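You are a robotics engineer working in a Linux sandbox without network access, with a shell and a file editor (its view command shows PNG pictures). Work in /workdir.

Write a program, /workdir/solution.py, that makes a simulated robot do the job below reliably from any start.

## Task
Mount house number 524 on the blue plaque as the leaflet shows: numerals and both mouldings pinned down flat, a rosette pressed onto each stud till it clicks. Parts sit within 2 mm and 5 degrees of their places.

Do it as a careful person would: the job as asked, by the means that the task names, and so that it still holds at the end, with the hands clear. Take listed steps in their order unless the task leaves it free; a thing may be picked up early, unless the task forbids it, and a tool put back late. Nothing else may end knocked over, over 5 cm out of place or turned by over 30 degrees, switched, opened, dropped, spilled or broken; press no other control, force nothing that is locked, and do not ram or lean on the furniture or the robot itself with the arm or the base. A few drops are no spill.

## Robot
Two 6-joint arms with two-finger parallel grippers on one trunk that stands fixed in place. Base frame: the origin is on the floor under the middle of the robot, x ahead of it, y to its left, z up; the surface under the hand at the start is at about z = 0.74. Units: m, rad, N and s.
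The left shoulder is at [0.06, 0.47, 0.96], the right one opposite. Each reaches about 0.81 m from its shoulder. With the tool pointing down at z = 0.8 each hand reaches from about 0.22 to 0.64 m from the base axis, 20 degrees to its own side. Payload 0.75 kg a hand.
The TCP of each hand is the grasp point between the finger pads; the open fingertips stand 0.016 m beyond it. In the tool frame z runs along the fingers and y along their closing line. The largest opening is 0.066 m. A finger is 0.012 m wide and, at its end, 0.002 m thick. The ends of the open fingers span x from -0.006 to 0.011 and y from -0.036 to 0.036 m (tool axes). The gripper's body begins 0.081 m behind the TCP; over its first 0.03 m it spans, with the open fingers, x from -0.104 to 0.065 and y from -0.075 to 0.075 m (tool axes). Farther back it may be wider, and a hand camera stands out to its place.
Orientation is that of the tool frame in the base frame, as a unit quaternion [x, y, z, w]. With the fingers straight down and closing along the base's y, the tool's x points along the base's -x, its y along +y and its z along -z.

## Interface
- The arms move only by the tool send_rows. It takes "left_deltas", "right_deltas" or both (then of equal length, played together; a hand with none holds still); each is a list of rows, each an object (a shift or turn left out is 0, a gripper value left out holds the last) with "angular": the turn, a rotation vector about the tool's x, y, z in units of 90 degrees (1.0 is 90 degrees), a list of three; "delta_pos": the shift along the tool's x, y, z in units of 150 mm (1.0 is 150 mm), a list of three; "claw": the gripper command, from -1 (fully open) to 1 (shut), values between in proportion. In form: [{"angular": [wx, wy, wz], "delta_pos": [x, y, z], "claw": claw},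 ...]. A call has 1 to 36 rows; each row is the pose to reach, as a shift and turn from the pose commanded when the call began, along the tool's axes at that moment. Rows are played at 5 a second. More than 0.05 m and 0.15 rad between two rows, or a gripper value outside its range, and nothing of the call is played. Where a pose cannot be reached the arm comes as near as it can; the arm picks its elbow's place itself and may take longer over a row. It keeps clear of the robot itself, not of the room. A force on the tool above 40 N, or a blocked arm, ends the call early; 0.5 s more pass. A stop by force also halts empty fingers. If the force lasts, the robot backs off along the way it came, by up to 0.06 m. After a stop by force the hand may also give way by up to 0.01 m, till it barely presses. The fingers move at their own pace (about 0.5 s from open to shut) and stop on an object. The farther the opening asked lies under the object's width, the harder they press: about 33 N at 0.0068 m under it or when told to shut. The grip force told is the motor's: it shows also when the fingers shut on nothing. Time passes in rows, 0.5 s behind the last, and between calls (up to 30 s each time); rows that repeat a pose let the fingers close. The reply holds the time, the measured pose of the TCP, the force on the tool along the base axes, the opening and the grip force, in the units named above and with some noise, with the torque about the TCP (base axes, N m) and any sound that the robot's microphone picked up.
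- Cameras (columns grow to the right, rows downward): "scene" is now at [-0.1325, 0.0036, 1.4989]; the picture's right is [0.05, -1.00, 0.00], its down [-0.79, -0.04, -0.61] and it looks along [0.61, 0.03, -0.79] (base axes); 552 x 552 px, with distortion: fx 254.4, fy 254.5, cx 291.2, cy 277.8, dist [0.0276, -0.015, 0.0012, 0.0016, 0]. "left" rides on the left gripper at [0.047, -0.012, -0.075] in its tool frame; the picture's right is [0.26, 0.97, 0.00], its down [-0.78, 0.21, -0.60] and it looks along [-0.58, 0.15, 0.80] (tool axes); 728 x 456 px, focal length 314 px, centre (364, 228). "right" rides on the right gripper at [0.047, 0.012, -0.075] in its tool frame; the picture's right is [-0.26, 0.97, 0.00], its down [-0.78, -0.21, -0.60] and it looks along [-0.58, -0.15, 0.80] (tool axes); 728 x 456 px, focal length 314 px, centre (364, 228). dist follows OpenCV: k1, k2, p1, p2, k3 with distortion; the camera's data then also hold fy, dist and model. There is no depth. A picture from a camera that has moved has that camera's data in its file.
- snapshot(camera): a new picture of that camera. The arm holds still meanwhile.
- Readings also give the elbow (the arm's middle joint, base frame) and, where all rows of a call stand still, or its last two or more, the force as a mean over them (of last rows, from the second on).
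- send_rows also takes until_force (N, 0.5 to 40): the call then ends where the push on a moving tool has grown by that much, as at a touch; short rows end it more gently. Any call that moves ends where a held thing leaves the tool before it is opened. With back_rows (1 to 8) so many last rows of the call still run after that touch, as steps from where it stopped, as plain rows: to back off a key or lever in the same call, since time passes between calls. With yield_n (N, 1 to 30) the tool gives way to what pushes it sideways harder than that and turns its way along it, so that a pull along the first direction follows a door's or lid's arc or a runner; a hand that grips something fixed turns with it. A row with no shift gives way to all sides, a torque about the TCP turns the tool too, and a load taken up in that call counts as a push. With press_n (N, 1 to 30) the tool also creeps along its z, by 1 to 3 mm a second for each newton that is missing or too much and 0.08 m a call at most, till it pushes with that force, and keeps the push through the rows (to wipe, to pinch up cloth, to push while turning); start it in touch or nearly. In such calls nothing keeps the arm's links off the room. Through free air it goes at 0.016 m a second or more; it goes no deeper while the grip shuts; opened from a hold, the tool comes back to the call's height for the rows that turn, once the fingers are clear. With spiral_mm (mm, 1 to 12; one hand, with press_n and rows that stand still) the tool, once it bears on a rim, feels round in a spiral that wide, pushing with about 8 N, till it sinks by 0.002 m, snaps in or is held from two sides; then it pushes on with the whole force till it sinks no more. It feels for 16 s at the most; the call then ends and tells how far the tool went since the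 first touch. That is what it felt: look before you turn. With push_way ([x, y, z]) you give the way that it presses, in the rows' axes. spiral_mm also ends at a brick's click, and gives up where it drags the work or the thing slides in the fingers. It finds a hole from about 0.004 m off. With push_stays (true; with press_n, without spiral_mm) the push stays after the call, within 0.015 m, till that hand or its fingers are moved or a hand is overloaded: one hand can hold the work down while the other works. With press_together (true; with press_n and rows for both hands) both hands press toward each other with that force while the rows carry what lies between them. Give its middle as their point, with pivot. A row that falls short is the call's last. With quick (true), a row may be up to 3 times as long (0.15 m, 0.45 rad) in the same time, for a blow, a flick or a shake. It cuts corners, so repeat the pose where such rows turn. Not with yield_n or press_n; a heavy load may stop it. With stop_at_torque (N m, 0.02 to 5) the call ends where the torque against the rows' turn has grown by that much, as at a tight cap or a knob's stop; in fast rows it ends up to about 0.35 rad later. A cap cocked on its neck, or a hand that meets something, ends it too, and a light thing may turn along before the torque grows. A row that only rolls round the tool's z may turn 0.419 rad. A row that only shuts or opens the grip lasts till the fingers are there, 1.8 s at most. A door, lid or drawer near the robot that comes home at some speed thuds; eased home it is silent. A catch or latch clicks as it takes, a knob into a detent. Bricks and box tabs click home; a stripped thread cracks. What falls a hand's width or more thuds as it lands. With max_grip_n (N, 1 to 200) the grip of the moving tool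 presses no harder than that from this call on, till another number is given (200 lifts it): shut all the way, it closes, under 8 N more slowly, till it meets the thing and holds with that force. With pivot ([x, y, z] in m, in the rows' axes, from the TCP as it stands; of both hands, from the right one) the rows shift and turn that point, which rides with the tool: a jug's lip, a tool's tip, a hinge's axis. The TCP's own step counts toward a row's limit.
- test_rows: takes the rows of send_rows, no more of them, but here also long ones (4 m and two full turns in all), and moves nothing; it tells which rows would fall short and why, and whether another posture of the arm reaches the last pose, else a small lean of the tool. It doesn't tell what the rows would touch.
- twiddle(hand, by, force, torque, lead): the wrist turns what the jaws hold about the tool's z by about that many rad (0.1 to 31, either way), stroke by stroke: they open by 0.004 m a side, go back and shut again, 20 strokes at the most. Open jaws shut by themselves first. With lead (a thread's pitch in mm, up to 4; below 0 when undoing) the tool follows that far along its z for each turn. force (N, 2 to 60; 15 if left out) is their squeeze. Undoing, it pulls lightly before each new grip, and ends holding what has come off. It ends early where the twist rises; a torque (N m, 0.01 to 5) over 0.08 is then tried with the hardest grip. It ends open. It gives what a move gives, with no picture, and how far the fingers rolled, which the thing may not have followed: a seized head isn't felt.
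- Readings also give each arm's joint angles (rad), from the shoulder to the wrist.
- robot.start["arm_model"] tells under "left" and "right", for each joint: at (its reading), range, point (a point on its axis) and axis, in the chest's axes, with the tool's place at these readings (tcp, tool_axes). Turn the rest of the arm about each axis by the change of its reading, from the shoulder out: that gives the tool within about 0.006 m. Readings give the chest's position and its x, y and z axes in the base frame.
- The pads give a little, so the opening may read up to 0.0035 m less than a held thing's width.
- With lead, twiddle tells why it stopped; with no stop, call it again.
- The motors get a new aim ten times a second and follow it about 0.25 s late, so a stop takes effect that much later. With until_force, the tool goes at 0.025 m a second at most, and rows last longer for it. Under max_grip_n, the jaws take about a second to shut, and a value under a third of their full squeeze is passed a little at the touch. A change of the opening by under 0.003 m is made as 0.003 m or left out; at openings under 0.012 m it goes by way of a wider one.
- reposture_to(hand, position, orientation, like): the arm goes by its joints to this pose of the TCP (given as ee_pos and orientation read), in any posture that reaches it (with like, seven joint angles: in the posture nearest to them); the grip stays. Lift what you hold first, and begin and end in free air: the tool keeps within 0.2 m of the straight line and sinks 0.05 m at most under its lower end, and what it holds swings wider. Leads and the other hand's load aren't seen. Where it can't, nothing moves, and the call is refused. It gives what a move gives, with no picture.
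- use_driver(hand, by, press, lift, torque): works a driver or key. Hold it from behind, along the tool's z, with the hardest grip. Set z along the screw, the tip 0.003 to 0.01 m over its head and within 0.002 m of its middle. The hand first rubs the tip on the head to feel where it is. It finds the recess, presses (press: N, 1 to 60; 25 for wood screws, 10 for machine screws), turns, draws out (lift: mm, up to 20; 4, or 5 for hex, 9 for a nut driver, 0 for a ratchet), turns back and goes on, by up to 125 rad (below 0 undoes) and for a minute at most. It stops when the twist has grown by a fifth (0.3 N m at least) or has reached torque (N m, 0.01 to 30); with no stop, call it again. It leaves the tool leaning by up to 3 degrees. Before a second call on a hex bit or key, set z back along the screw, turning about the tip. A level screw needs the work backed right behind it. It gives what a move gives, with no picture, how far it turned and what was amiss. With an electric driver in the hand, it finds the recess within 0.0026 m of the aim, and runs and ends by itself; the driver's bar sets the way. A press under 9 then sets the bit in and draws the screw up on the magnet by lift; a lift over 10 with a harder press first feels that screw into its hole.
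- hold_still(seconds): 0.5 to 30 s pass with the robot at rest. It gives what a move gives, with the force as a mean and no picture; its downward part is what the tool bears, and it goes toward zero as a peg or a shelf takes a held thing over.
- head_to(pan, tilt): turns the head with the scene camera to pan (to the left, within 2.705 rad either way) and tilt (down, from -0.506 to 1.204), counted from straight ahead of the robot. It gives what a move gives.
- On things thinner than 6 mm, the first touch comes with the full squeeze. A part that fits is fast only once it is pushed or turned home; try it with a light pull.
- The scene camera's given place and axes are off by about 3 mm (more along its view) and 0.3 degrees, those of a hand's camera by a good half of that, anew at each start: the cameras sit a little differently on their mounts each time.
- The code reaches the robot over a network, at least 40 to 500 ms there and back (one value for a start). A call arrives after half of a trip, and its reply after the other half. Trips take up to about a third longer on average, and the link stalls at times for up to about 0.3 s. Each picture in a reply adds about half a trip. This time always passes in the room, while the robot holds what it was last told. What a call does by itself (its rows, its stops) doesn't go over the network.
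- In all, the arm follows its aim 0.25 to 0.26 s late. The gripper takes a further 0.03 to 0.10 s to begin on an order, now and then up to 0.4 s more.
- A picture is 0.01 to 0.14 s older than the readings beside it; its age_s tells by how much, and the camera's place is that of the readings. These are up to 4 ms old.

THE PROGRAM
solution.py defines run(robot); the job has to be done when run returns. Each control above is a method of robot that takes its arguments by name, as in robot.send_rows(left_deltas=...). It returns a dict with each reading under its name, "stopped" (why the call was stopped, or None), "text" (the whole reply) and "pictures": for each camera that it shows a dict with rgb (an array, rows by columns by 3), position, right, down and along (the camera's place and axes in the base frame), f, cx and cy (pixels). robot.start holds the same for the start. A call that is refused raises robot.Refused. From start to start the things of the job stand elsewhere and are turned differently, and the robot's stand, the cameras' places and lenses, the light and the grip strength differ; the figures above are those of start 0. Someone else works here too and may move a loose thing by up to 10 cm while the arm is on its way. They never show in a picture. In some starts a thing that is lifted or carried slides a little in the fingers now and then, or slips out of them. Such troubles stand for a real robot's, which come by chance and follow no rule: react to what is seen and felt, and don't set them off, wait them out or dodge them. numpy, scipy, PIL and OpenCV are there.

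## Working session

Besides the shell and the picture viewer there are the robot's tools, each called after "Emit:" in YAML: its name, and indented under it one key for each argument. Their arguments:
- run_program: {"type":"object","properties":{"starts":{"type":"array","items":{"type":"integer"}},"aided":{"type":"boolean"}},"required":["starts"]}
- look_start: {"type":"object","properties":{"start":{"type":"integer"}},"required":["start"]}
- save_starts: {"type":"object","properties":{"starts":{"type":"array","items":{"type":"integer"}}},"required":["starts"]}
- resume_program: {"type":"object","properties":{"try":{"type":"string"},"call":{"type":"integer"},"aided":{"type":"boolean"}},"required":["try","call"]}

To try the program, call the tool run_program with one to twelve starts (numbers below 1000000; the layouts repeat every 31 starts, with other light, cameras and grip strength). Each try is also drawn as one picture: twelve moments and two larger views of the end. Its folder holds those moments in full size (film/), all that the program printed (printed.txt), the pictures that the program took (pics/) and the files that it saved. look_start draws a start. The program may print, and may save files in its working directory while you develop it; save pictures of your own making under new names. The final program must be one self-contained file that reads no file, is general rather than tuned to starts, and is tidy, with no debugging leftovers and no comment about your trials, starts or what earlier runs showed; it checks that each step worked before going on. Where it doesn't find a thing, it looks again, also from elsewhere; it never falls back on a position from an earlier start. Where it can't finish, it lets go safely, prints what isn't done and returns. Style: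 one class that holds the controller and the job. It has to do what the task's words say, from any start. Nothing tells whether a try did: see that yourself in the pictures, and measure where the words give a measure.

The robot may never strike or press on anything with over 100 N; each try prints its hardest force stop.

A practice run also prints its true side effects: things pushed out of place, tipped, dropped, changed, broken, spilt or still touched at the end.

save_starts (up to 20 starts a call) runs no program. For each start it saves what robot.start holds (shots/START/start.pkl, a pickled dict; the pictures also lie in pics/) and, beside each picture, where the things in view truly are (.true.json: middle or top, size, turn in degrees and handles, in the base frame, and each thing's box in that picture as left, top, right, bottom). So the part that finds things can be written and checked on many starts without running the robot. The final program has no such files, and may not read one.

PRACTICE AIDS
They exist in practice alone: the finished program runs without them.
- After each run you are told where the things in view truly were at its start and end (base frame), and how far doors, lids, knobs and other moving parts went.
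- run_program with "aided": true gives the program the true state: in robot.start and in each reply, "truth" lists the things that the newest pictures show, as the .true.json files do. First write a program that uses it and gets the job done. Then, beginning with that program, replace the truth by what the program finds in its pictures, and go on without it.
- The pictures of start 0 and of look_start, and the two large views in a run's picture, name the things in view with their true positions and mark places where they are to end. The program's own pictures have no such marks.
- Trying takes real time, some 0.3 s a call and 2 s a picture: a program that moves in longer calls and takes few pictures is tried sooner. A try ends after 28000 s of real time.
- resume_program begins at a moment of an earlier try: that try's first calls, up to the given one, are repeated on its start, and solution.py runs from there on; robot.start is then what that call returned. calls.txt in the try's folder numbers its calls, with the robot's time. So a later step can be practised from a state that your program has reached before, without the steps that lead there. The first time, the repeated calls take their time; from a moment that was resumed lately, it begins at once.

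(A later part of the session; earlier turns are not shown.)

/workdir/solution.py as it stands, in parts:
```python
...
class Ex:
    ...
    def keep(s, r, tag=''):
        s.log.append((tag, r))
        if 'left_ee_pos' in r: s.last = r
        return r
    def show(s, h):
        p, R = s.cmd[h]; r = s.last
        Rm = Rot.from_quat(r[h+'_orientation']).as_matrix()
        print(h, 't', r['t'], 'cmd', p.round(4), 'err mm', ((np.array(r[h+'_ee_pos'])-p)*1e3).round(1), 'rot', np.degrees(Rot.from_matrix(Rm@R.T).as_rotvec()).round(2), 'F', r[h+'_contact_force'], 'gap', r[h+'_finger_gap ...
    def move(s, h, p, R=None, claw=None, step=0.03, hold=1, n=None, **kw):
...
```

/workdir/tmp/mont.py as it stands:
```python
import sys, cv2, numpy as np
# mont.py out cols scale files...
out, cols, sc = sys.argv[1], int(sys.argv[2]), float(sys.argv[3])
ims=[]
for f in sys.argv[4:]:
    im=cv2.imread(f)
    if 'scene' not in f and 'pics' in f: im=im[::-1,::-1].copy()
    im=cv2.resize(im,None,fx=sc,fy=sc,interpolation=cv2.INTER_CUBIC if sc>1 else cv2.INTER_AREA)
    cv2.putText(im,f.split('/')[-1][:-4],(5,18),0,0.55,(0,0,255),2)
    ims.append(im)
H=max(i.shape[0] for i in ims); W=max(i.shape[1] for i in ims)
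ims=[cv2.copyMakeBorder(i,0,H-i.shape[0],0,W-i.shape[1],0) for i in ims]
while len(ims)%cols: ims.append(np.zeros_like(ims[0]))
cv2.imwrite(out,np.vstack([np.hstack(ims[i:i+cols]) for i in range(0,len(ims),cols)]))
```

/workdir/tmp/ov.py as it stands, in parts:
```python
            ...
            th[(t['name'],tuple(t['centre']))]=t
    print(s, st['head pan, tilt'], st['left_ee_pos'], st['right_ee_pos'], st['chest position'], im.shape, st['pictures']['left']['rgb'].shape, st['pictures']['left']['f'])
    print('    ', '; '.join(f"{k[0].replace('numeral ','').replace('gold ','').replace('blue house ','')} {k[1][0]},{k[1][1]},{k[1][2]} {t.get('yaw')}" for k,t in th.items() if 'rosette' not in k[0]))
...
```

View /workdir/tmp/m.png

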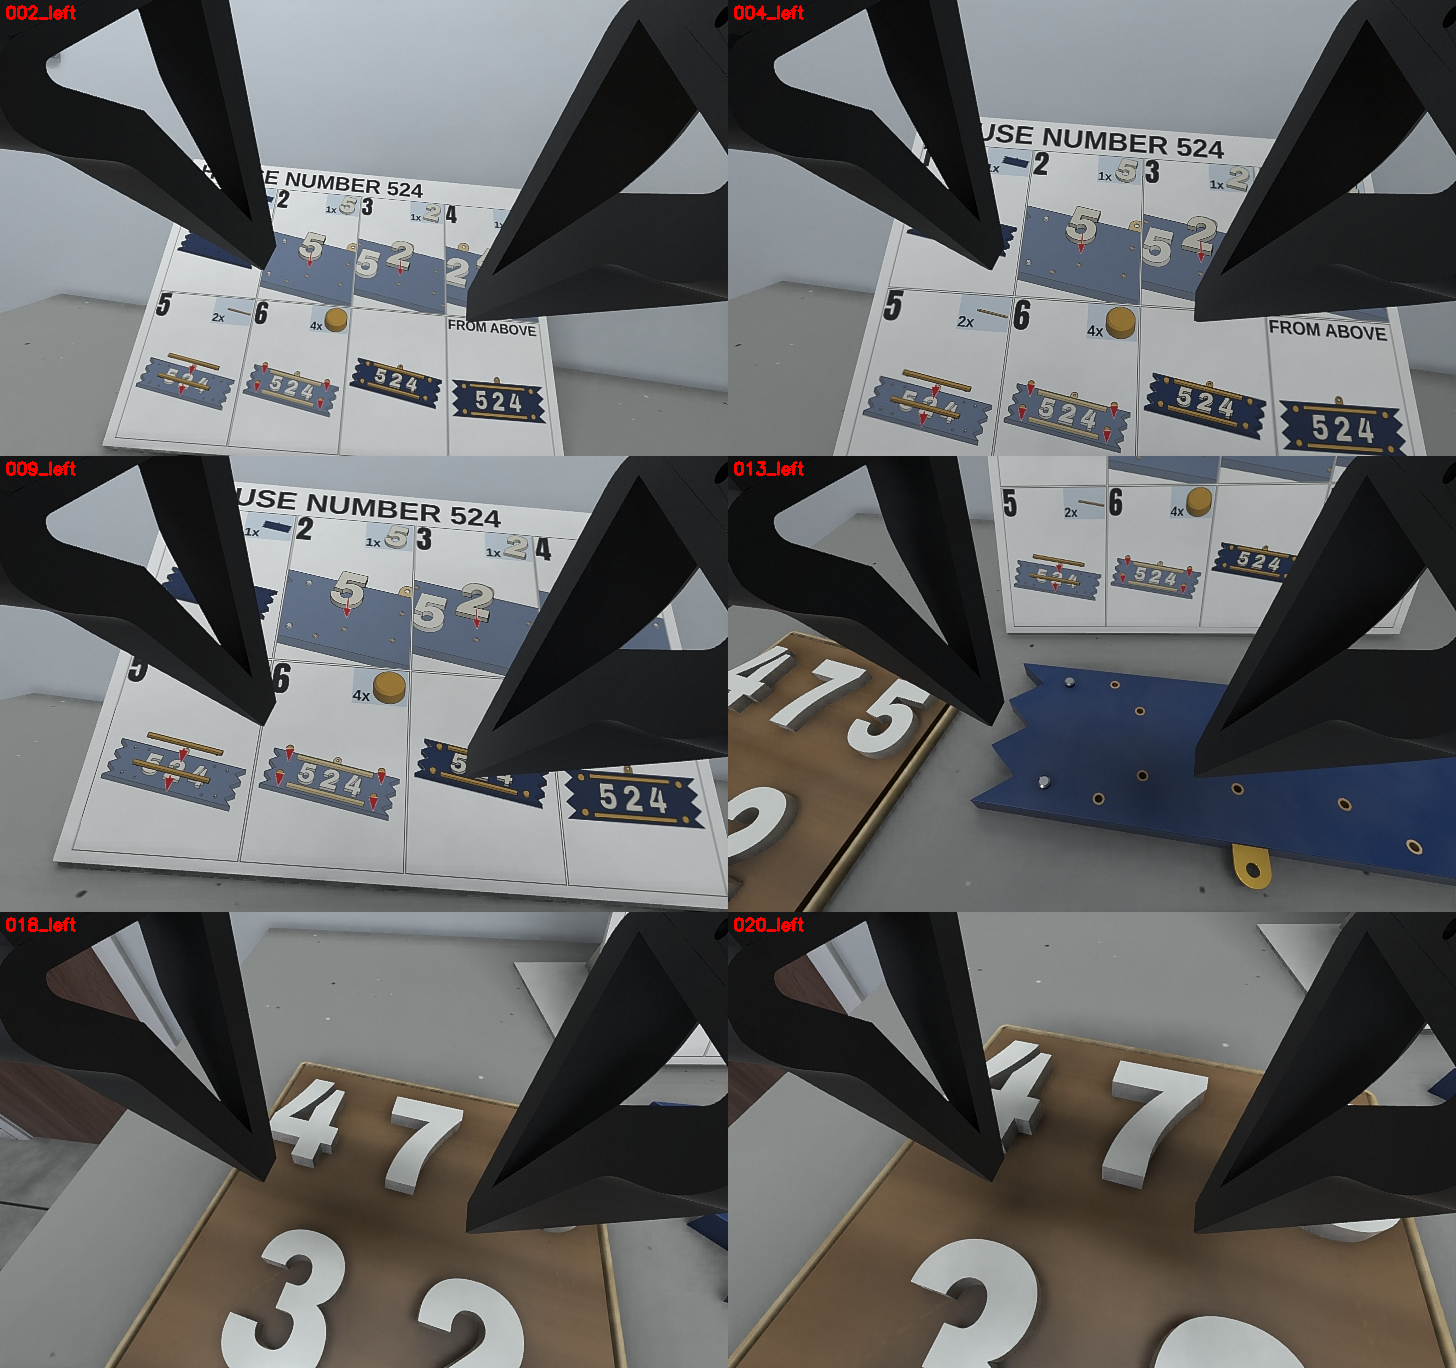

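View /workdir/tmp/m2.png

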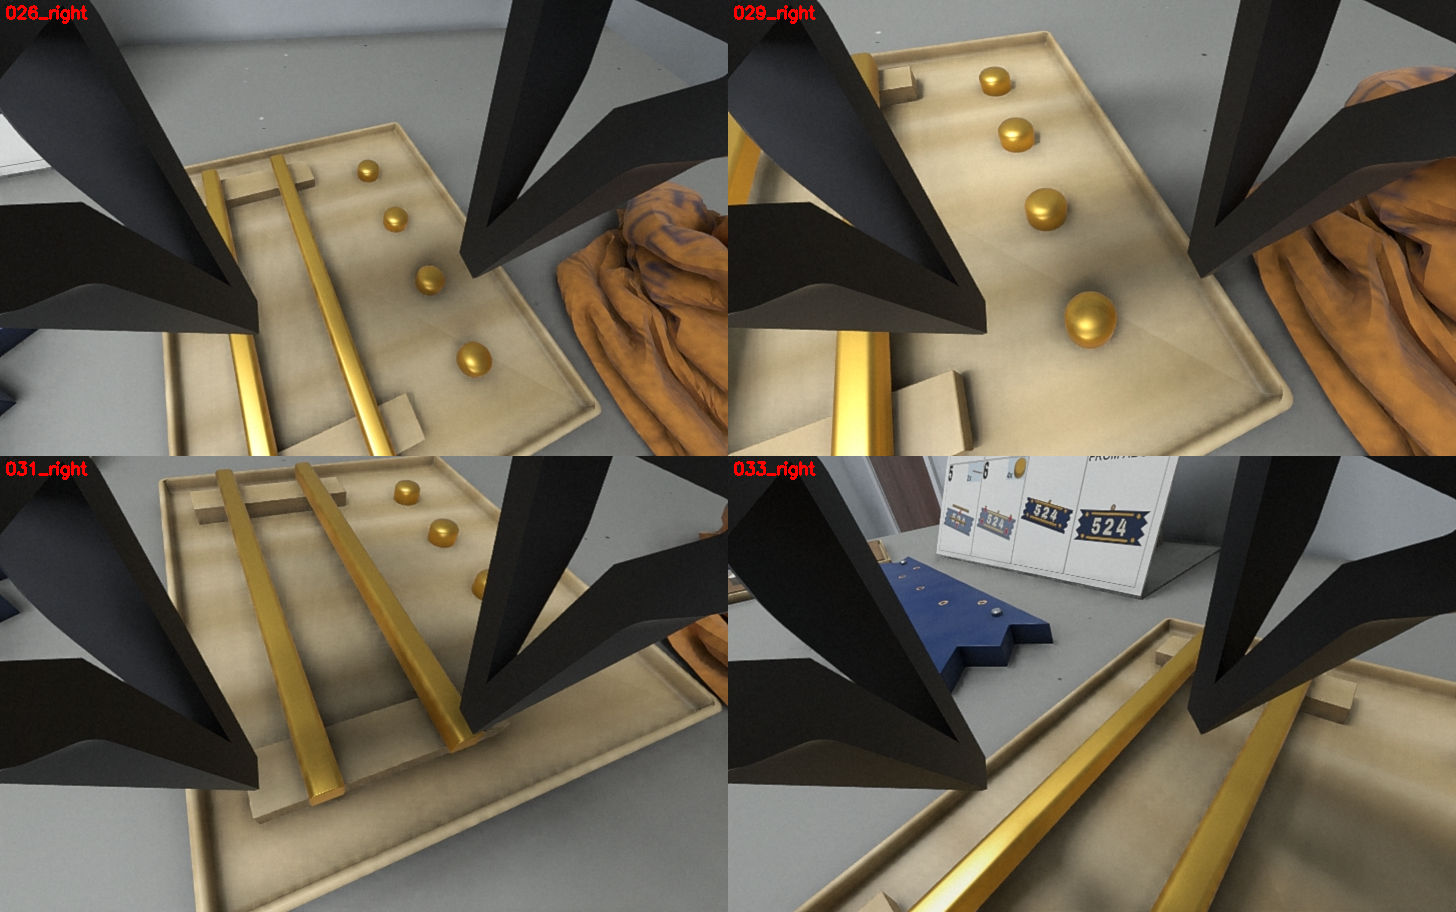

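```bash
cd /workdir; cat > tmp/kin.py <<'E'
import numpy as np, pickle
from scipy.spatial.transform import Rotation as Rot
IDX=[0,1,3,4,5,6]
class Kin:
    def __init__(s, m, chest=(0,0,0.96)):
        s.at=np.array(m['at'])[IDX]; s.pt=np.array(m['point'])[IDX]+chest
        s.ax=np.array(m['axis'])[IDX]; s.ax/=np.linalg.norm(s.ax,axis=1)[:,None]
        s.rng=np.array(m['range'])[IDX]
        s.T=np.eye(4); s.T[:3,:3]=Rot.from_matrix(np.array(m['tool_axes']).T).as_matrix(); s.T[:3,3]=np.array(m['tcp'])+chest
    def fk(s,q,jac=False):
        R=np.eye(3); t=np.zeros(3); A=[];P=[]
        for i in range(6):
            A.append(R@s.ax[i]); P.append(R@s.pt[i]+t)
            Ri=Rot.from_rotvec(s.ax[i]*(q[i]-s.at[i])).as_matrix()
            t=t+R@(s.pt[i]-Ri@s.pt[i]); R=R@Ri
        T=np.eye(4); T[:3,:3]=R@s.T[:3,:3]; T[:3,3]=R@s.T[:3,3]+t
        if jac:
            A=np.array(A);P=np.array(P)
            return T, np.vstack([np.cross(A,T[:3,3]-P).T,A.T])
        return T
    def ik(s,T,q):
        q=np.array(q,float)
        for _ in range(50):
            F,J=s.fk(q,True)
            e=np.r_[T[:3,3]-F[:3,3],Rot.from_matrix(T[:3,:3]@F[:3,:3].T).as_rotvec()]
            if np.abs(e).max()<1e-7: break
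            dq=np.linalg.solve(J.T@J+1e-6*np.eye(6),J.T@e); q+=dq*min(1,0.3/np.abs(dq).max())
        return q
if __name__=='__main__':
    st=pickle.load(open('shots/0/start.pkl','rb'))
    L=pickle.load(open('runs/004_start0/log.pkl','rb'))
    K={h:Kin(st['arm_model'][h]) for h in ('left','right')}
    for h in K:
        k=K[h]; q=np.zeros(6); T,J=k.fk(q,True); print(h,T.round(4)); print(J.round(4))
    for tag,r in L:
        if tag!='move': continue
        o=[]
        for h in K:
            T=K[h].fk(np.array(r[h+'_joint angles'])[IDX])
            o+= [((T[:3,3]-r[h+'_ee_pos'])*1e3).round(1), np.degrees((Rot.from_matrix(T[:3,:3])*Rot.from_quat(r[h+'_orientation']).inv()).as_rotvec()).round(2)]
        print(*o)
    # camera vs tool
    prev=None
    for tag,r in L:
        if tag=='move': prev=r
        else:
            for h,p in r['pictures'].items():
                R=Rot.from_quat(prev[h+'_orientation']).as_matrix()
                print(h,(R.T@(p['position']-prev[h+'_ee_pos'])).round(4),(R.T@p['right']).round(3),(R.T@p['along']).round(3),p['age_s'])
E
python3 tmp/kin.py
```

```text
left [[ 1.0000e+00  9.0000e-04 -7.0000e-04  1.1950e-01]
 [-9.0000e-04  1.0000e+00  0.0000e+00  4.7000e-01]
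 [ 7.0000e-04 -0.0000e+00  1.0000e+00  1.7597e+00]
 [ 0.0000e+00  0.0000e+00  0.0000e+00  1.0000e+00]]
[[ 0.000e+00  7.997e-01  4.997e-01  0.000e+00  1.997e-01  0.000e+00]
 [-5.950e-02 -1.000e-04 -0.000e+00  1.000e-04 -0.000e+00  1.000e-04]
 [ 0.000e+00 -5.950e-02  1.000e-04 -0.000e+00  1.000e-04 -0.000e+00]
 [ 0.000e+00  1.000e-04  1.000e-04 -1.000e-04  1.000e-04 -1.000e-04]
 [ 0.000e+00  1.000e+00  1.000e+00  0.000e+00  1.000e+00 -0.000e+00]
 [-1.000e+00  0.000e+00 -0.000e+00 -1.000e+00  0.000e+00 -1.000e+00]]
right [[ 1.0000e+00 -9.0000e-04 -8.0000e-04  1.1940e-01]
 [ 9.0000e-04  1.0000e+00 -1.0000e-04 -4.7000e-01]
 [ 8.0000e-04  1.0000e-04  1.0000e+00  1.7597e+00]
 [ 0.0000e+00  0.0000e+00  0.0000e+00  1.0000e+00]]
[[ 0.000e+00  7.997e-01  4.997e-01 -0.000e+00  1.997e-01  0.000e+00]
 [ 5.940e-02  0.000e+00  0.000e+00 -0.000e+00  0.000e+00 -1.000e-04]
 [-0.000e+00 -5.940e-02  2.000e-04 -0.000e+00  1.000e-04 -0.000e+00]
 [ 0.000e+00 -0.000e+00 -0.000e+00 -2.000e-04 -1.000e-04 -0.000e+00]
 [ 0.000e+00  1.000e+00  1.000e+00 -0.000e+00  1.000e+00 -0.000e+00]
 [ 1.000e+00  0.000e+00 -0.000e+00  1.000e+00 -0.000e+00  1.000e+00]]
[-0.3 -0.2 -0.4] [ 0.04  0.05 -0.09] [-0.1  0.1  0.3] [ 0.03 -0.07  0.08]
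[-0.6 -0.5  0.5] [-0.12 -0.02 -0.02] [-0.1  0.2  0.4] [ 0.03 -0.07  0.08]
[ 0.3  0.6 -0.1] [-0.07  0.04  0.08] [-0.1  0.2  0.4] [ 0.03 -0.07  0.08]
[0.1 0.2 0.7] [-0.08 -0.05  0.08] [-0.1  0.2  0.4] [ 0.03 -0.07  0.08]
[-0.3 -0.9 -0.3] [ 0.06  0.03 -0.03] [-0.   0.2  0.5] [ 0.03 -0.07  0.08]
[-0.7 -0.4 -0.6] [0.11 0.06 0.06] [-0.   0.3  0.5] [ 0.03 -0.07  0.08]
[ 0.   0.8 -0.6] [0.   0.11 0.08] [-0.   0.3  0.5] [ 0.03 -0.07  0.08]
[-0.4 -0.4 -0.1] [-0.04  0.02  0.01] [-0.1  0.2  0.4] [ 0.03 -0.07  0.08]
[-0.3  0.  -0.1] [-0.04  0.07 -0.04] [-0.1  0.3  0.4] [ 0.03 -0.07  0.08]
[0.3 0.5 0. ] [ 0.07 -0.08  0.03] [-0.2  0.3  0.4] [ 0.03 -0.07  0.08]
[-0.5 -0.1 -0.5] [0.05 0.15 0.03] [-0.2  0.3  0.3] [ 0.03 -0.07  0.08]
[-0.3  0.1 -0.7] [0.04 0.04 0.03] [-0.2  0.3  0.3] [-0.03 -0.01 -0.03]
[ 0.1 -0.   0.1] [ 0.04 -0.08  0.03] [ 0.1 -0.3  0.4] [-0.09  0.    0.06]
[ 0.1 -0.1 -0.2] [0.04 0.04 0.03] [-0.7  0.  -0.6] [0.01 0.14 0.02]
[-0.1 -0.1  0.3] [0.04 0.04 0.08] [ 0.1 -0.4  0.1] [ 0.02 -0.07 -0.14]
[ 0.2 -0.2  0.2] [ 0.04 -0.08  0.08] [-0.1  0.1  0.3] [ 0.06 -0.04  0.01]
left [ 0.0477 -0.0133 -0.0753] [0.255 0.967 0.002] [-0.578  0.151  0.802] 0.043
left [ 0.0482 -0.0134 -0.0749] [ 0.255  0.967 -0.   ] [-0.578  0.153  0.802] 0.052
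left [ 0.0476 -0.0133 -0.075 ] [0.256 0.967 0.002] [-0.578  0.152  0.802] 0.049
left [ 0.0479 -0.0133 -0.0751] [0.256 0.967 0.001] [-0.578  0.152  0.802] 0.026
left [ 0.0475 -0.0134 -0.075 ] [ 0.256  0.967 -0.002] [-0.578  0.154  0.801] 0.037
left [ 0.0474 -0.0135 -0.0751] [ 0.257  0.967 -0.001] [-0.578  0.155  0.801] 0.049
left [ 0.0471 -0.0131 -0.0751] [0.255 0.967 0.001] [-0.578  0.152  0.802] 0.037
left [ 0.0476 -0.0132 -0.0749] [ 0.256  0.967 -0.   ] [-0.579  0.153  0.801] 0.05
left [ 0.047  -0.0132 -0.0745] [0.255 0.967 0.   ] [-0.578  0.152  0.802] 0.033
left [ 0.0472 -0.0131 -0.0747] [ 0.255  0.967 -0.   ] [-0.579  0.153  0.801] 0.044
right [ 0.0469  0.0121 -0.0758] [-0.257  0.967  0.   ] [-0.578 -0.153  0.802] 0.03
right [ 0.0469  0.0118 -0.0759] [-0.256  0.967  0.   ] [-0.577 -0.153  0.802] 0.052
right [ 0.0469  0.0122 -0.0757] [-0.257  0.966 -0.002] [-0.577 -0.152  0.802] 0.03
right [ 0.0473  0.0121 -0.0757] [-0.257  0.966  0.002] [-0.578 -0.155  0.801] 0.045
```

```bash
cd /workdir; cat > base_explore.py <<'E'
import numpy as np, pickle, time
from scipy.spatial.transform import Rotation as Rot
np.set_printoptions(suppress=True, linewidth=200)
IDX=[0,1,3,4,5,6]
def pose(p, R):
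    T=np.eye(4); T[:3,:3]=R; T[:3,3]=p; return T
def down(yaw=0.0, pitch=0.0, roll=0.0):
    """tool down; yaw about base z; pitch>0 swings the fingers toward -tool x."""
    return Rot.from_euler('ZYX', [yaw,-pitch,roll], degrees=True).as_matrix() @ np.diag([-1., 1, -1])
class Kin:
    def __init__(s, m, chest=(0,0,0.96)):
        s.at=np.array(m['at'])[IDX]; s.pt=np.array(m['point'])[IDX]+chest
        s.ax=np.array(m['axis'])[IDX]; s.ax/=np.linalg.norm(s.ax,axis=1)[:,None]
        s.rng=np.array(m['range'])[IDX]
        s.T=np.eye(4); s.T[:3,:3]=Rot.from_matrix(np.array(m['tool_axes']).T).as_matrix(); s.T[:3,3]=np.array(m['tcp'])+chest
    def fk(s,q,jac=False):
        R=np.eye(3); t=np.zeros(3); A=[];P=[]
        for i in range(6):
            A.append(R@s.ax[i]); P.append(R@s.pt[i]+t)
            Ri=Rot.from_rotvec(s.ax[i]*(q[i]-s.at[i])).as_matrix()
            t=t+R@(s.pt[i]-Ri@s.pt[i]); R=R@Ri
        T=np.eye(4); T[:3,:3]=R@s.T[:3,:3]; T[:3,3]=R@s.T[:3,3]+t
        if jac:
            A=np.array(A);P=np.array(P)
            return T, np.vstack([np.cross(A,T[:3,3]-P).T,A.T])
        return T
    def ik(s,T,q):
        q=np.array(q,float)
        for _ in range(60):
            F,J=s.fk(q,True)
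            e=np.r_[T[:3,3]-F[:3,3],Rot.from_matrix(T[:3,:3]@F[:3,:3].T).as_rotvec()]
            if np.abs(e).max()<1e-7: break
            dq=np.linalg.solve(J.T@J+1e-6*np.eye(6),J.T@e); q+=dq*min(1,0.3/np.abs(dq).max())
        ok=np.abs(e).max()<1e-4 and q[2]>0.15 and np.all(q>s.rng[:,0]) and np.all(q<s.rng[:,1])
        return q, ok
class Ex:
    def __init__(s, robot):
        s.r = robot; s.last = robot.start; s.cmd = {}; s.log = [('start', robot.start, {})]; s.K={}; s.qc={}
        for h in ('left', 'right'):
            s.K[h]=Kin(robot.start['arm_model'][h]); s.cmd[h]=s.meas(h); s.qc[h]=s.q(h)
    def meas(s,h): return pose(s.last[h+'_ee_pos'], Rot.from_quat(s.last[h+'_orientation']).as_matrix())
    def q(s,h): return s.K[h].ik(s.meas(h), np.array(s.last[h+'_joint angles'])[IDX])[0]
    def keep(s, r, tag=''):
        s.log.append((tag, r, {h:s.cmd[h].copy() for h in s.cmd}))
        if 'left_ee_pos' in r: s.last = r
        return r
    def show(s, h):
        T=s.cmd[h]; r=s.last; M=s.meas(h)
        extra=[l for l in r['text'].split('\n') if not l.startswith(('t:','left_','right_','chest','head pan','left joints allow','right joints allow'))]
        print(h[0], r['t'], T[:3,3].round(3), 'e', ((M[:3,3]-T[:3,3])*1e3).round(1), 'dq', ((s.q(h)-s.qc[h])*1e3).round(1), 'F', r[h+'_contact_force'], 'gap', r[h+'_finger_gap'], r[h+'_grasp_force'], r['stopped'] or '', extra or '')
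    def rows(s,h,Ts,claw=None):
        T0=np.linalg.inv(s.cmd[h]); rows=[]
        for T in Ts:
            D=T0@T
            row=dict(delta_pos=(D[:3,3]/0.15).tolist(), angular=(Rot.from_matrix(D[:3,:3]).as_rotvec()/(np.pi/2)).tolist())
            if claw is not None: row['claw']=claw
            rows.append(row)
        return rows
    def play(s,h,Ts,claw=None,**kw):
        r=s.r.send_rows(**{h+'_deltas': s.rows(h,Ts,claw)}, **kw)
        s.cmd[h]=Ts[-1]
        for T in Ts: s.qc[h]=s.K[h].ik(T,s.qc[h])[0]
        s.keep(r,'move'); s.show(h); return r
    def move(s, h, p, R=None, claw=None, step=0.03, hold=1, n=None, **kw):
        T0=s.cmd[h]; p0=T0[:3,3]; R0=T0[:3,:3]; p = np.array(p, float); R = R0 if R is None else R
        w = Rot.from_matrix(R0.T@R).as_rotvec()
        n = n or int(max(1, np.ceil(np.linalg.norm(p-p0)/step), np.ceil(np.linalg.norm(w)/0.12)))
        Ts=[pose(p0+(p-p0)*i/n, R0@Rot.from_rotvec(w*i/n).as_matrix()) for i in list(range(1, n+1))+[n]*hold]
        q=s.qc[h]
        for T in Ts:
            q,ok=s.K[h].ik(T,q)
            if not ok: print('UNREACHABLE',h,p,q.round(2)); return None
        return s.play(h,Ts,claw,**kw)
    def sync(s,h,p,R):
        r=s.r.reposture_to(hand=h,position=list(map(float,p)),orientation=Rot.from_matrix(R).as_quat().tolist(),like=list(s.last[h+'_joint angles']))
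        s.cmd[h]=pose(p,R); s.keep(r,'move'); s.qc[h]=s.K[h].ik(s.cmd[h],s.q(h))[0]; s.show(h); return r
    def joints(s,h,q,hold=2,**kw):
        return s.play(h,[s.K[h].fk(q)]*(1+hold),**kw)
    def snap(s, c):
        return s.keep(s.r.snapshot(camera=c), 'snap')
    def save(s):
        pickle.dump(s.log, open('log.pkl', 'wb'))
    def truth(s,name):
        for tag,r,_ in s.log[::-1]:
            t=[t for t in r.get('truth',[]) if t['name']==name]
            if t: return t
E
cat base_explore.py > solution.py; cat >> solution.py <<'E'
def run(robot):
    e = Ex(robot)
    try: job(e, robot)
    finally: e.save()
def job(e, robot):
    L='left'
    e.sync(L,[0.36,0.10,0.95],down(0))
    # plaque views
    for p,R in [([0.42,0.10,0.93],down(-20,-10)),([0.44,0.10,0.88],down(-20,0)),([0.46,0.17,0.83],down(-20,0)),([0.43,0.08,0.83],down(-20,0)),
                ([0.45,0.14,0.88],down(-90,0)),([0.44,0.05,0.86],down(-90,0)),([0.44,0.02,0.90],down(-90,10)),([0.44,0.05,0.94],down(-160,-15)),([0.44,0.03,0.9],down(-200,-25)),([0.44,0.08,0.83],down(-200,-25))]:
        if e.move(L,p,R): e.snap(L)
    e.move(L,[0.44,0.12,0.9],down(-100,0))
    e.move(L,[0.44,0.12,0.82],down(-20,0)); e.snap(L)
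    # dead band
    q0=e.qc[L].copy()
    for j in range(6):
        print('joint',j)
        for d in [0.03,0.02,0.01,0.0,-0.01,-0.02,-0.03,-0.025,0.0]:
            q=q0.copy(); q[j]+=d*(1 if j<3 else 2)
            e.joints(L,q)
            if d in (0.03,-0.03,0.0): e.snap(L)
    r=robot.hold_still(seconds=3); e.keep(r,'move'); e.show(L)
    e.move(L,[0.44,0.3,0.9],down(0,0))
    for nm,(x,y) in dict(five=(0.564,0.309),two=(0.454,0.345),four=(0.564,0.465)).items():
        for dx,z,yaw,pitch in [(0.0,0.80,0,0),(0.01,0.81,0,-20),(0.0,0.80,-90,0),(0,0.80,90,0)]:
            if e.move(L,[x+dx,y,z],down(yaw,pitch)): e.snap(L)
        e.move(L,[x,y,0.85],down(0,0))
E
```

```text
(no output)
```

Emit:
run_program:
  starts: [6]
  aided: true

```text
start 6: the program ran to its end; ended at 150 s after 129 calls; force stops 0; side effects: none; picture: runs/005_start6/film.png
truly, at the start (base frame, m): blue house plaque middle [0.445, 0.036, 0.752], turned 66.0 degrees; numeral five middle [0.564, 0.309, 0.755], turned -90.0 degrees; numeral two middle [0.454, 0.345, 0.755], turned -90.0 degrees; numeral four middle [0.564, 0.465, 0.755], turned -90.0 degrees; gold moulding middle [0.599, -0.258, 0.755], turned -6.0 degrees; gold moulding middle [0.593, -0.312, 0.755], turned -6.0 degrees; gold rosette middle [0.499, -0.378, 0.75], turned 84.0 degrees; gold rosette middle [0.557, -0.384, 0.75], turned 84.0 degrees; gold rosette middle [0.614, -0.39, 0.75], turned 84.0 degrees; gold rosette middle [0.672, -0.396, 0.75], turned 84.0 degrees; trim tray middle [0.592, -0.327, 0.747], turned -96.0 degrees; numeral tray middle [0.509, 0.387, 0.747], turned -90.0 degrees; numeral three middle [0.454, 0.429, 0.755], turned -90.0 degrees; numeral seven middle [0.564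, 0.387, 0.755], turned -90.0 degrees
truly, at the end (base frame, m): blue house plaque middle [0.445, 0.036, 0.752], turned 66.0 degrees; numeral five middle [0.565, 0.312, 0.755], turned -90.0 degrees; numeral two middle [0.454, 0.347, 0.755], turned -90.0 degrees; numeral four middle [0.564, 0.469, 0.755], turned -89.0 degrees; gold moulding middle [0.599, -0.258, 0.755], turned -6.0 degrees; gold moulding middle [0.593, -0.312, 0.755], turned -6.0 degrees; gold rosette middle [0.499, -0.378, 0.75], turned 84.0 degrees; gold rosette middle [0.557, -0.384, 0.75], turned 84.0 degrees; gold rosette middle [0.614, -0.39, 0.75], turned 84.0 degrees; gold rosette middle [0.672, -0.396, 0.75], turned 84.0 degrees; numeral seven middle [0.564, 0.39, 0.755], turned -89.0 degrees; numeral tray middle [0.509, 0.389, 0.747], turned -89.0 degrees; numeral three middle [0.454, 0.431, 0.755], turned -89.0 degrees; trim tray middle [0.592, -0.327, 0.747], turned -96.0 degrees; house number leaflet middle [0.807, 0.083, 0.873], turned -90.0 degrees
.9  2.9] F [2.0, -0.1, 0.7] gap 0.066 0.0  
l 89.8 [0.44 0.12 0.82] e [ -2.6   2.2 -10.1] dq [-1.  15.8  7.2  3.6 -6.2  0. ] F [1.3, -2.5, -0.1] gap 0.066 0.1  
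l 91.0 [0.44 0.12 0.82] e [ -2.    2.7 -10.4] dq [-0.7 16.9  6.2 -1.5 -6.  10.3] F [1.0, -0.1, -0.8] gap 0.066 0.0  
l 92.3 [0.44 0.12 0.82] e [ -2.2   2.8 -10.4] dq [-1.  17.3  5.4 -0.4 -3.9 -2.4] F [-2.0, 2.2, 0.4] gap 0.066 0.0  
l 93.5 [0.44 0.12 0.82] e [ -2.3   2.6 -10.6] dq [-0.7 17.9  5.1  0.1 -4.2 -9.6] F [5.5, -4.9, 1.1] gap 0.066 0.0  
l 97.2 [0.44 0.12 0.82] e [ -2.5   2.8 -10.9] dq [-0.8 17.4  7.1  0.2 -5.7 -3.8] F [5.3, -4.3, -0.6] gap 0.066 0.0  
l 99.4 [0.44 0.3  0.9 ] e [ -1.9   1.  -12.7] dq [-0.6 27.5  4.7  0.7 -6.2 -1. ] F [10.3, -4.6, -3.4] gap 0.066 0.0  
l 101.4 [0.564 0.309 0.8  ] e [-5.8  0.  -7.8] dq [ 3.4  7.  15.3 -0.1 -3.3  7.5] F [-12.0, 2.8, 1.7] gap 0.066 0.0  
UNREACHABLE left [0.574 0.309 0.81 ] [0.27 1.27 0.27 0.1  1.93 0.29]
l 105.1 [0.564 0.309 0.8  ] e [-3.6  1.1 -7.5] dq [-0.2 10.5  7.2  0.7 -1.6 -3.3] F [-6.5, 1.1, 1.6] gap 0.066 0.1  
l 111.4 [0.564 0.309 0.8  ] e [-2.7  0.5 -7.8] dq [-0.6 14.1  1.4  3.7 -0.2 -5. ] F [1.5, -0.8, 2.3] gap 0.066 0.2  
l 115.2 [0.564 0.309 0.85 ] e [ -7.8   2.2 -23.3] dq [-0.7 38.1 12.   3.4 -0.6  0.2] F [3.6, -1.6, -4.6] gap 0.066 0.1  
l 116.9 [0.454 0.345 0.8  ] e [ -4.3   3.1 -12.1] dq [-5.6 32.7 -5.9  4.1 10.  -6.3] F [9.3, -2.8, -4.7] gap 0.066 0.1  
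l 118.4 [0.464 0.345 0.81 ] e [-2.8  1.8 -4.6] dq [-0.8  7.2  7.2 -3.4 -2.5 -0.2] F [-8.2, 2.2, 1.2] gap 0.066 0.1  
l 122.1 [0.454 0.345 0.8  ] e [ -4.7   0.5 -12.6] dq [ 3.  33.  -4.3 -1.8  4.4  1.3] F [9.9, -2.8, -3.9] gap 0.066 0.0  
l 128.6 [0.454 0.345 0.8  ] e [ -5.3   1.8 -11.8] dq [ 0.8 27.5  2.3 -3.   0.6  0. ] F [1.6, 0.3, -3.5] gap 0.066 0.1  
l 132.3 [0.454 0.345 0.85 ] e [ -5.9   2.4 -14.3] dq [-1.  30.5  7.5 -0.7  0.   1.4] F [0.4, -0.7, -6.1] gap 0.066 0.0  
l 134.3 [0.564 0.465 0.8  ] e [-6.4 -0.1 -7.5] dq [ 1.   4.8 19.8 -2.  -6.5  4.1] F [-12.2, 0.8, 1.5] gap 0.066 0.0  
l 135.8 [0.574 0.465 0.81 ] e [-4.2 -2.2 -7.1] dq [  3.7   2.6  22.7   1.8 -10.5   5.6] F [-18.1, -0.6, 1.2] gap 0.066 0.0  
l 139.5 [0.564 0.465 0.8  ] e [ -4.8  -0.3 -17.5] dq [ 3.3 36.8 -3.8 -7.6 -0.4 10. ] F [14.3, 0.2, -4.6] gap 0.066 0.0  
l 145.8 [0.564 0.465 0.8  ] e [ -5.7 -10.6 -17.4] dq [ 19.5  36.2  -2.9   5.5   2.  -11.6] F [-0.5, -1.6, -3.6] gap 0.066 0.0  
l 149.5 [0.564 0.465 0.85 ] e [ -6.3  -1.1 -19.7] dq [ 2.1 35.9  6.3  0.6 -0.3  3.9] F [5.1, -0.3, -5.3] gap 0.066 0.0
```

```bash
cd /workdir; head -75 runs/005_start6/printed.txt | cut -c1-125; ls runs/005_start6/pics/*.png | xargs -n1 basename | tr '\n' ' '
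```

```text
l 1.0 [0.36 0.1  0.95] e [-1.   1.  -2.7] dq [-0.7  3.8  3.1  2.5  2.8 -3.2] F [0.8, -1.2, 3.7] gap 0.066 0.1  
l 2.6 [0.42 0.1  0.93] e [-2.5  3.4 -7. ] dq [-1.1  1.1 23.5 -0.7 -4.4 -0.6] F [-12.5, 10.6, -2.5] gap 0.066 0.1  
l 3.9 [0.44 0.1  0.88] e [ -5.8   4.3 -19.1] dq [ 3.2 24.6 21.3 -3.5 -4.9  1.1] F [11.7, -12.6, -2.3] gap 0.066 0.0  
l 5.3 [0.46 0.17 0.83] e [ -6.6   3.5 -14.7] dq [ 2.2 25.9  7.1  0.4  7.3  5.3] F [11.9, -8.1, -3.5] gap 0.066 0.0  
l 7.0 [0.43 0.08 0.83] e [-5.8  4.2 -5.4] dq [ 3.  -5.2 29.2 -1.4 -5.6  0.5] F [-8.8, 9.2, 1.4] gap 0.066 0.0  
l 10.1 [0.45 0.14 0.88] e [ -2.3  -0.4 -20.2] dq [ 3.8 43.  -6.3 -0.8 -2.7  1.2] F [12.5, -10.4, -3.0] gap 0.066 0.0  
l 11.8 [0.44 0.05 0.86] e [-3.3  1.  -9.3] dq [ 4.2 11.7  9.2 -3.1 -2.7 -2.3] F [-10.4, 12.4, -0.3] gap 0.066 0.2  
l 13.1 [0.44 0.02 0.9 ] e [ -3.7   1.2 -23.8] dq [  4.3  50.9 -20.5  -3.6  20.8   2.8] F [1.5, -2.5, -3.4] gap 0.066 0.1  
l 16.2 [0.44 0.05 0.94] e [ -1.3   0.5 -22.9] dq [ -0.2  48.1 -14.7   4.8  13.2   3.4] F [13.8, -17.4, 1.5] gap 0.066 0.0  
l 18.3 [0.44 0.03 0.9 ] e [ -3.3   2.3 -22.6] dq [ 2.6 39.4 -2.   0.6  8.9 10.4] F [10.4, -13.1, -2.5] gap 0.066 0.0  
l 19.8 [0.44 0.08 0.83] e [ -6.    1.7 -16.7] dq [ 7.4 31.1 -2.3  1.3 10.5  6.4] F [6.9, -9.3, -3.4] gap 0.066 0.1  
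l 23.7 [0.44 0.12 0.9 ] e [-3.4  1.8 -9.4] dq [ 1.3  8.7 17.   1.7 -7.3 -3.1] F [-7.6, 7.2, -1.9] gap 0.066 0.1  
l 26.9 [0.44 0.12 0.82] e [-1.2  0.9 -5.3] dq [-0.7 13.4 -5.9  2.7  7.6 -6.7] F [0.6, -0.2, 3.7] gap 0.066 0.1  
joint 0
l 28.2 [0.429 0.109 0.82 ] e [-0.9  1.7 -5.3] dq [-1.6 12.8 -4.8  1.1  8.1 -3.2] F [-0.1, -0.7, 3.0] gap 0.066 0.1  
l 29.5 [0.433 0.112 0.82 ] e [-2.2  1.1 -6.2] dq [ 0.6 13.7 -3.1  2.3  7.2 -3.3] F [2.1, -2.7, 1.2] gap 0.066 0.1  
l 30.7 [0.436 0.116 0.82 ] e [-3.3  2.2 -8.8] dq [ 0.7 14.7  4.7  1.5  1.2 -2.7] F [1.0, -2.8, 1.5] gap 0.066 0.0  
l 31.9 [0.44 0.12 0.82] e [ -3.4   3.5 -10.5] dq [-1.7 13.4 13.3  3.2 -7.3 -3.7] F [5.2, -5.4, -0.8] gap 0.066 0.1  
l 33.2 [0.443 0.124 0.82 ] e [ -3.6   3.2 -10.8] dq [-1.  14.2 13.   3.1 -7.7 -5.1] F [5.2, -6.0, -0.4] gap 0.066 0.0  
l 34.4 [0.447 0.128 0.82 ] e [ -4.8   3.5 -10.9] dq [ 1.6 13.8 14.2 -1.4 -3.6 -2.3] F [-1.1, 2.0, -0.6] gap 0.066 0.0  
l 35.6 [0.45  0.132 0.82 ] e [ -4.2   3.8 -10.5] dq [ 0.7 12.8 14.6 -2.7 -4.7 -2.5] F [-6.1, 5.2, -0.2] gap 0.066 0.0  
l 37.0 [0.449 0.13  0.82 ] e [ -3.7   4.1 -10. ] dq [-0.7 13.8 10.8 -1.4 -0.2  0.6] F [-5.5, 5.8, -0.4] gap 0.066 0.0  
l 38.1 [0.44 0.12 0.82] e [-1.7  2.8 -7.5] dq [-1.2 14.7 -0.1 -1.6  5.4  0.8] F [-8.4, 8.5, 0.6] gap 0.066 0.1  
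joint 1
l 39.4 [0.437 0.123 0.805] e [-1.5  2.5 -5.7] dq [-1.9  8.3  5.5  0.9 -1.6 -1. ] F [-3.7, 4.1, 2.5] gap 0.066 0.1  
l 40.7 [0.438 0.122 0.81 ] e [ -3.    3.7 -10.7] dq [-2.  19.9  2.   1.4  4.6 -1.2] F [-1.6, 0.5, 0.1] gap 0.066 0.1  
l 41.9 [0.439 0.121 0.815] e [ -3.8   4.4 -15.6] dq [-1.5 29.9  1.4  0.3  3.7 -0.3] F [2.8, -1.9, -2.0] gap 0.066 0.1  
l 43.0 [0.44 0.12 0.82] e [ -4.3   4.8 -20.5] dq [-1.5 40.1 -0.2  0.9  2.3 -0.6] F [2.3, -2.4, -6.7] gap 0.066 0.1  
l 44.3 [0.441 0.119 0.825] e [ -4.1   4.6 -20.3] dq [-1.2 40.5 -2.1 -0.1  4.9  0.2] F [5.5, -5.1, -5.6] gap 0.066 0.1  
l 45.5 [0.442 0.118 0.83 ] e [ -4.6   4.7 -20.5] dq [-1.4 39.8 -0.3  1.9  5.5 -0.9] F [9.5, -8.8, -4.6] gap 0.066 0.1  
l 46.7 [0.443 0.117 0.836] e [ -3.7   4.2 -19.2] dq [-1.5 36.2  1.5  1.   1.2 -0.5] F [11.7, -10.3, -4.1] gap 0.066 0.2  
l 48.0 [0.442 0.118 0.833] e [ -4.2   4.4 -17.9] dq [-0.9 31.5  5.7  0.4 -0.5  0.3] F [11.6, -9.5, -4.0] gap 0.066 0.1  
l 49.2 [0.44 0.12 0.82] e [-2.   2.5 -5. ] dq [-0.8  6.9  5.4 -0.3  2.2  0.6] F [-1.6, 1.7, 2.5] gap 0.066 0.1  
joint 2
l 50.5 [0.433 0.127 0.812] e [-0.5  1.3 -4.4] dq [-1.3  8.   1.1  0.4 -1.4 -0.2] F [1.2, -0.9, 4.1] gap 0.066 0.1  
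l 51.7 [0.435 0.124 0.815] e [-1.8  2.5 -7.5] dq [-0.9 13.   3.3 -0.7 -0.3  0.7] F [4.6, -3.8, 1.4] gap 0.066 0.0  
l 52.9 [0.438 0.122 0.817] e [ -4.2   4.7 -10.2] dq [-0.9 13.  13.3 -0.7 -0.3  0.7] F [-5.6, 4.7, 0.7] gap 0.066 0.1  
l 54.1 [0.44 0.12 0.82] e [ -4.8   5.4 -11.7] dq [-1.9 13.2 18.3  1.2 -3.8 -1. ] F [-4.7, 4.7, -0.2] gap 0.066 0.1  
l 55.4 [0.442 0.118 0.823] e [ -4.5   4.8 -10.9] dq [-0.6 13.4 14.9 -1.  -1.1  1.1] F [-5.6, 4.6, -0.8] gap 0.066 0.0  
l 56.6 [0.445 0.116 0.826] e [ -5.3   5.7 -12.1] dq [-1.8 13.  19.6  2.2 -2.  -1.4] F [-5.4, 5.5, 0.4] gap 0.066 0.0  
l 57.7 [0.447 0.113 0.828] e [ -4.3   4.8 -10.8] dq [-1.5 12.9 14.7  0.7 -0.3 -0.4] F [-2.5, 1.5, -0.3] gap 0.066 0.1  
l 59.0 [0.446 0.115 0.827] e [-2.9  3.6 -9.4] dq [-1.6 13.6  8.3  0.7  0.3 -0.5] F [0.8, -1.7, 1.1] gap 0.066 0.1  
l 60.2 [0.44 0.12 0.82] e [ -3.2   4.  -10.5] dq [-2.  13.5 13.2  1.4 -6.1 -1.3] F [6.1, -4.8, 0.3] gap 0.066 0.0  
joint 3
l 61.5 [0.433 0.112 0.82 ] e [ -3.1   4.9 -10.7] dq [-1.7 14.4 12.  -3.4 -2.1 -2.6] F [3.3, -2.5, -0.6] gap 0.066 0.0  
l 62.8 [0.435 0.115 0.82 ] e [ -4.    4.  -10.5] dq [-2.7 14.7 11.2  6.6 -0.5 -7.2] F [0.9, -0.8, -0.3] gap 0.066 0.1  
l 64.0 [0.438 0.117 0.82 ] e [ -3.4   4.6 -10.7] dq [-1.5 13.3 14.5 -1.4 -5.2 -2.2] F [-2.2, 2.8, 0.8] gap 0.066 0.0  
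l 65.2 [0.44 0.12 0.82] e [ -3.4   4.4 -10.6] dq [-1.7 13.  14.5 -0.5 -5.9 -2.1] F [-3.3, 2.6, 0.2] gap 0.066 0.1  
l 66.5 [0.442 0.123 0.82 ] e [ -3.3   4.3 -10.6] dq [-2.5 14.  12.7  1.7 -4.3 -3.5] F [-6.6, 5.7, 0.1] gap 0.066 0.1  
l 67.6 [0.445 0.125 0.82 ] e [ -4.4   3.  -10.3] dq [-1.6 14.1 11.2  8.8 -2.6 -3.4] F [-4.9, 5.1, -0.6] gap 0.066 0.0  
l 68.8 [0.447 0.128 0.82 ] e [ -3.8   3.5 -10.4] dq [-1.7 14.3 11.1  4.8 -3.1 -1.4] F [-6.9, 6.0, 0.0] gap 0.066 0.1  
l 70.1 [0.446 0.127 0.82 ] e [-2.9  4.  -9.2] dq [-1.8 13.   9.3 -0.1 -0.5 -1.4] F [-8.7, 8.0, 0.0] gap 0.066 0.0  
l 71.4 [0.44 0.12 0.82] e [-1.8  3.9 -9.4] dq [-1.5 14.5  7.1 -4.7 -2.3 -2.1] F [-5.2, 4.0, 0.0] gap 0.066 0.1  
joint 4
l 72.7 [0.431 0.128 0.82 ] e [-1.1  2.5 -9.4] dq [ -1.2  13.6   9.   -2.7 -12.2  -1. ] F [0.4, 0.0, 0.7] gap 0.066 0.0  
l 73.9 [0.434 0.125 0.82 ] e [-3.1  3.3 -9.3] dq [-2.1 14.3  7.7  4.  -0.3 -4.7] F [2.0, -2.1, 1.1] gap 0.066 0.1  
l 75.1 [0.437 0.123 0.82 ] e [-2.5  2.5 -9.4] dq [-1.1 14.5  7.6  2.2 -5.4 -2.7] F [5.4, -3.8, 1.1] gap 0.066 0.0  
l 76.3 [0.44 0.12 0.82] e [-3.   3.4 -9.7] dq [-1.8 15.2  7.1  2.5  0.  -5.5] F [-2.2, 2.3, 1.5] gap 0.066 0.0  
l 77.6 [0.443 0.117 0.82 ] e [-3.1  3.6 -9.9] dq [-1.4 14.2  9.4  1.2 -1.9 -2.6] F [1.0, -1.6, 1.7] gap 0.066 0.1  
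l 78.8 [0.446 0.115 0.82 ] e [-1.8  2.6 -9.2] dq [-1.1 15.1  4.5 -0.7 -3.  -1.4] F [5.2, -3.7, 1.3] gap 0.066 0.0  
l 80.0 [0.449 0.112 0.82 ] e [-3.   3.6 -9.6] dq [-1.5 15.1  5.6  0.8  3.3 -2.5] F [-2.4, 2.8, 1.3] gap 0.066 0.2  
l 81.2 [0.447 0.113 0.82 ] e [-2.2  2.9 -9.5] dq [-0.9 15.8  4.5 -0.6 -0.8 -1.3] F [-5.6, 4.9, 1.4] gap 0.066 0.0  
l 82.4 [0.44 0.12 0.82] e [-1.4  2.6 -9.3] dq [-1.1 15.7  4.4 -2.2 -4.6 -0.8] F [-6.4, 4.9, 0.8] gap 0.066 0.1  
joint 5
l 83.7 [0.44 0.12 0.82] e [-1.6  2.7 -9.8] dq [-1.8 15.1  7.4  0.2 -8.1 -4. ] F [1.3, -1.0, 1.1] gap 0.066 0.2  
l 85.0 [0.44 0.12 0.82] e [-2.4  3.5 -9.2] dq [-1.2 16.   3.7 -1.7  3.1  3.3] F [-8.7, 7.6, 0.7] gap 0.066 0.1  
l 86.2 [0.44 0.12 0.82] e [-1.8  2.7 -9.3] dq [-1.2 15.7  4.6 -0.7 -3.   4.7] F [2.2, -0.6, 1.5] gap 0.066 0.1  
l 87.4 [0.44 0.12 0.82] e [-1.9  2.7 -9.4] dq [-1.4 16.7  3.   0.2 -0.8 -2.1] F [2.4, -1.5, 1.1] gap 0.066 0.1  
l 88.7 [0.44 0.12 0.82] e [ -2.    2.5 -10.1] dq [-0.5 16.9  5.1 -1.1 -4.9  2.9] F [2.0, -0.1, 0.7] gap 0.066 0.0  
l 89.8 [0.44 0.12 0.82] e [ -2.6   2.2 -10.1] dq [-1.  15.8  7.2  3.6 -6.2  0. ] F [1.3, -2.5, -0.1] gap 0.066 0.1  
l 91.0 [0.44 0.12 0.82] e [ -2.    2.7 -10.4] dq [-0.7 16.9  6.2 -1.5 -6.  10.3] F [1.0, -0.1, -0.8] gap 0.066 0.0  
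l 92.3 [0.44 0.12 0.82] e [ -2.2   2.8 -10.4] dq [-1.  17.3  5.4 -0.4 -3.9 -2.4] F [-2.0, 2.2, 0.4] gap 0.066 0.0  
l 93.5 [0.44 0.12 0.82] e [ -2.3   2.6 -10.6] dq [-0.7 17.9  5.1  0.1 -4.2 -9.6] F [5.5, -4.9, 1.1] gap 0.066 0.0  
l 97.2 [0.44 0.12 0.82] e [ -2.5   2.8 -10.9] dq [-0.8 17.4  7.1  0.2 -5.7 -3.8] F [5.3, -4.3, -0.6] gap 0.066 0.0  
l 99.4 [0.44 0.3  0.9 ] e [ -1.9   1.  -12.7] dq [-0.6 27.5  4.7  0.7 -6.2 -1. ] F [10.3, -4.6, -3.4] gap 0.066 0.0  
000_left.png 000_right.png 000_scene.png 003_left.png 005_left.png 008_left.png 010_left.png 012_left.png 015_left.png 017_left.png 019_left.png 022_left.png 024_left.png 028_left.png 030_left.png 035_left.png 040_left.png 043_left.png 045_left.png 050_left.png 055_left.png 058_left.png 060_left.png 065_left.png 070_left.png 073_left.png 075_left.png 080_left.png 085_left.png 088_left.png 090_left.png 095_left.png 100_left.png 103_left.png 105_left.png 110_left.png 115_left.png 118_left.png 123_left.png 126_left.png 129_left.png 132_left.png 135_left.png 137_left.png 140_left.png 143_left.png 146_left.png 148_left.png 151_left.png 
```

```bash
cd /workdir; P=runs/005_start6/pics; python3 tmp/mont.py tmp/m.png 2 1 $P/003_left.png $P/010_left.png $P/017_left.png $P/022_left.png $P/024_left.png $P/028_left.png
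```

```text
(no output)
```

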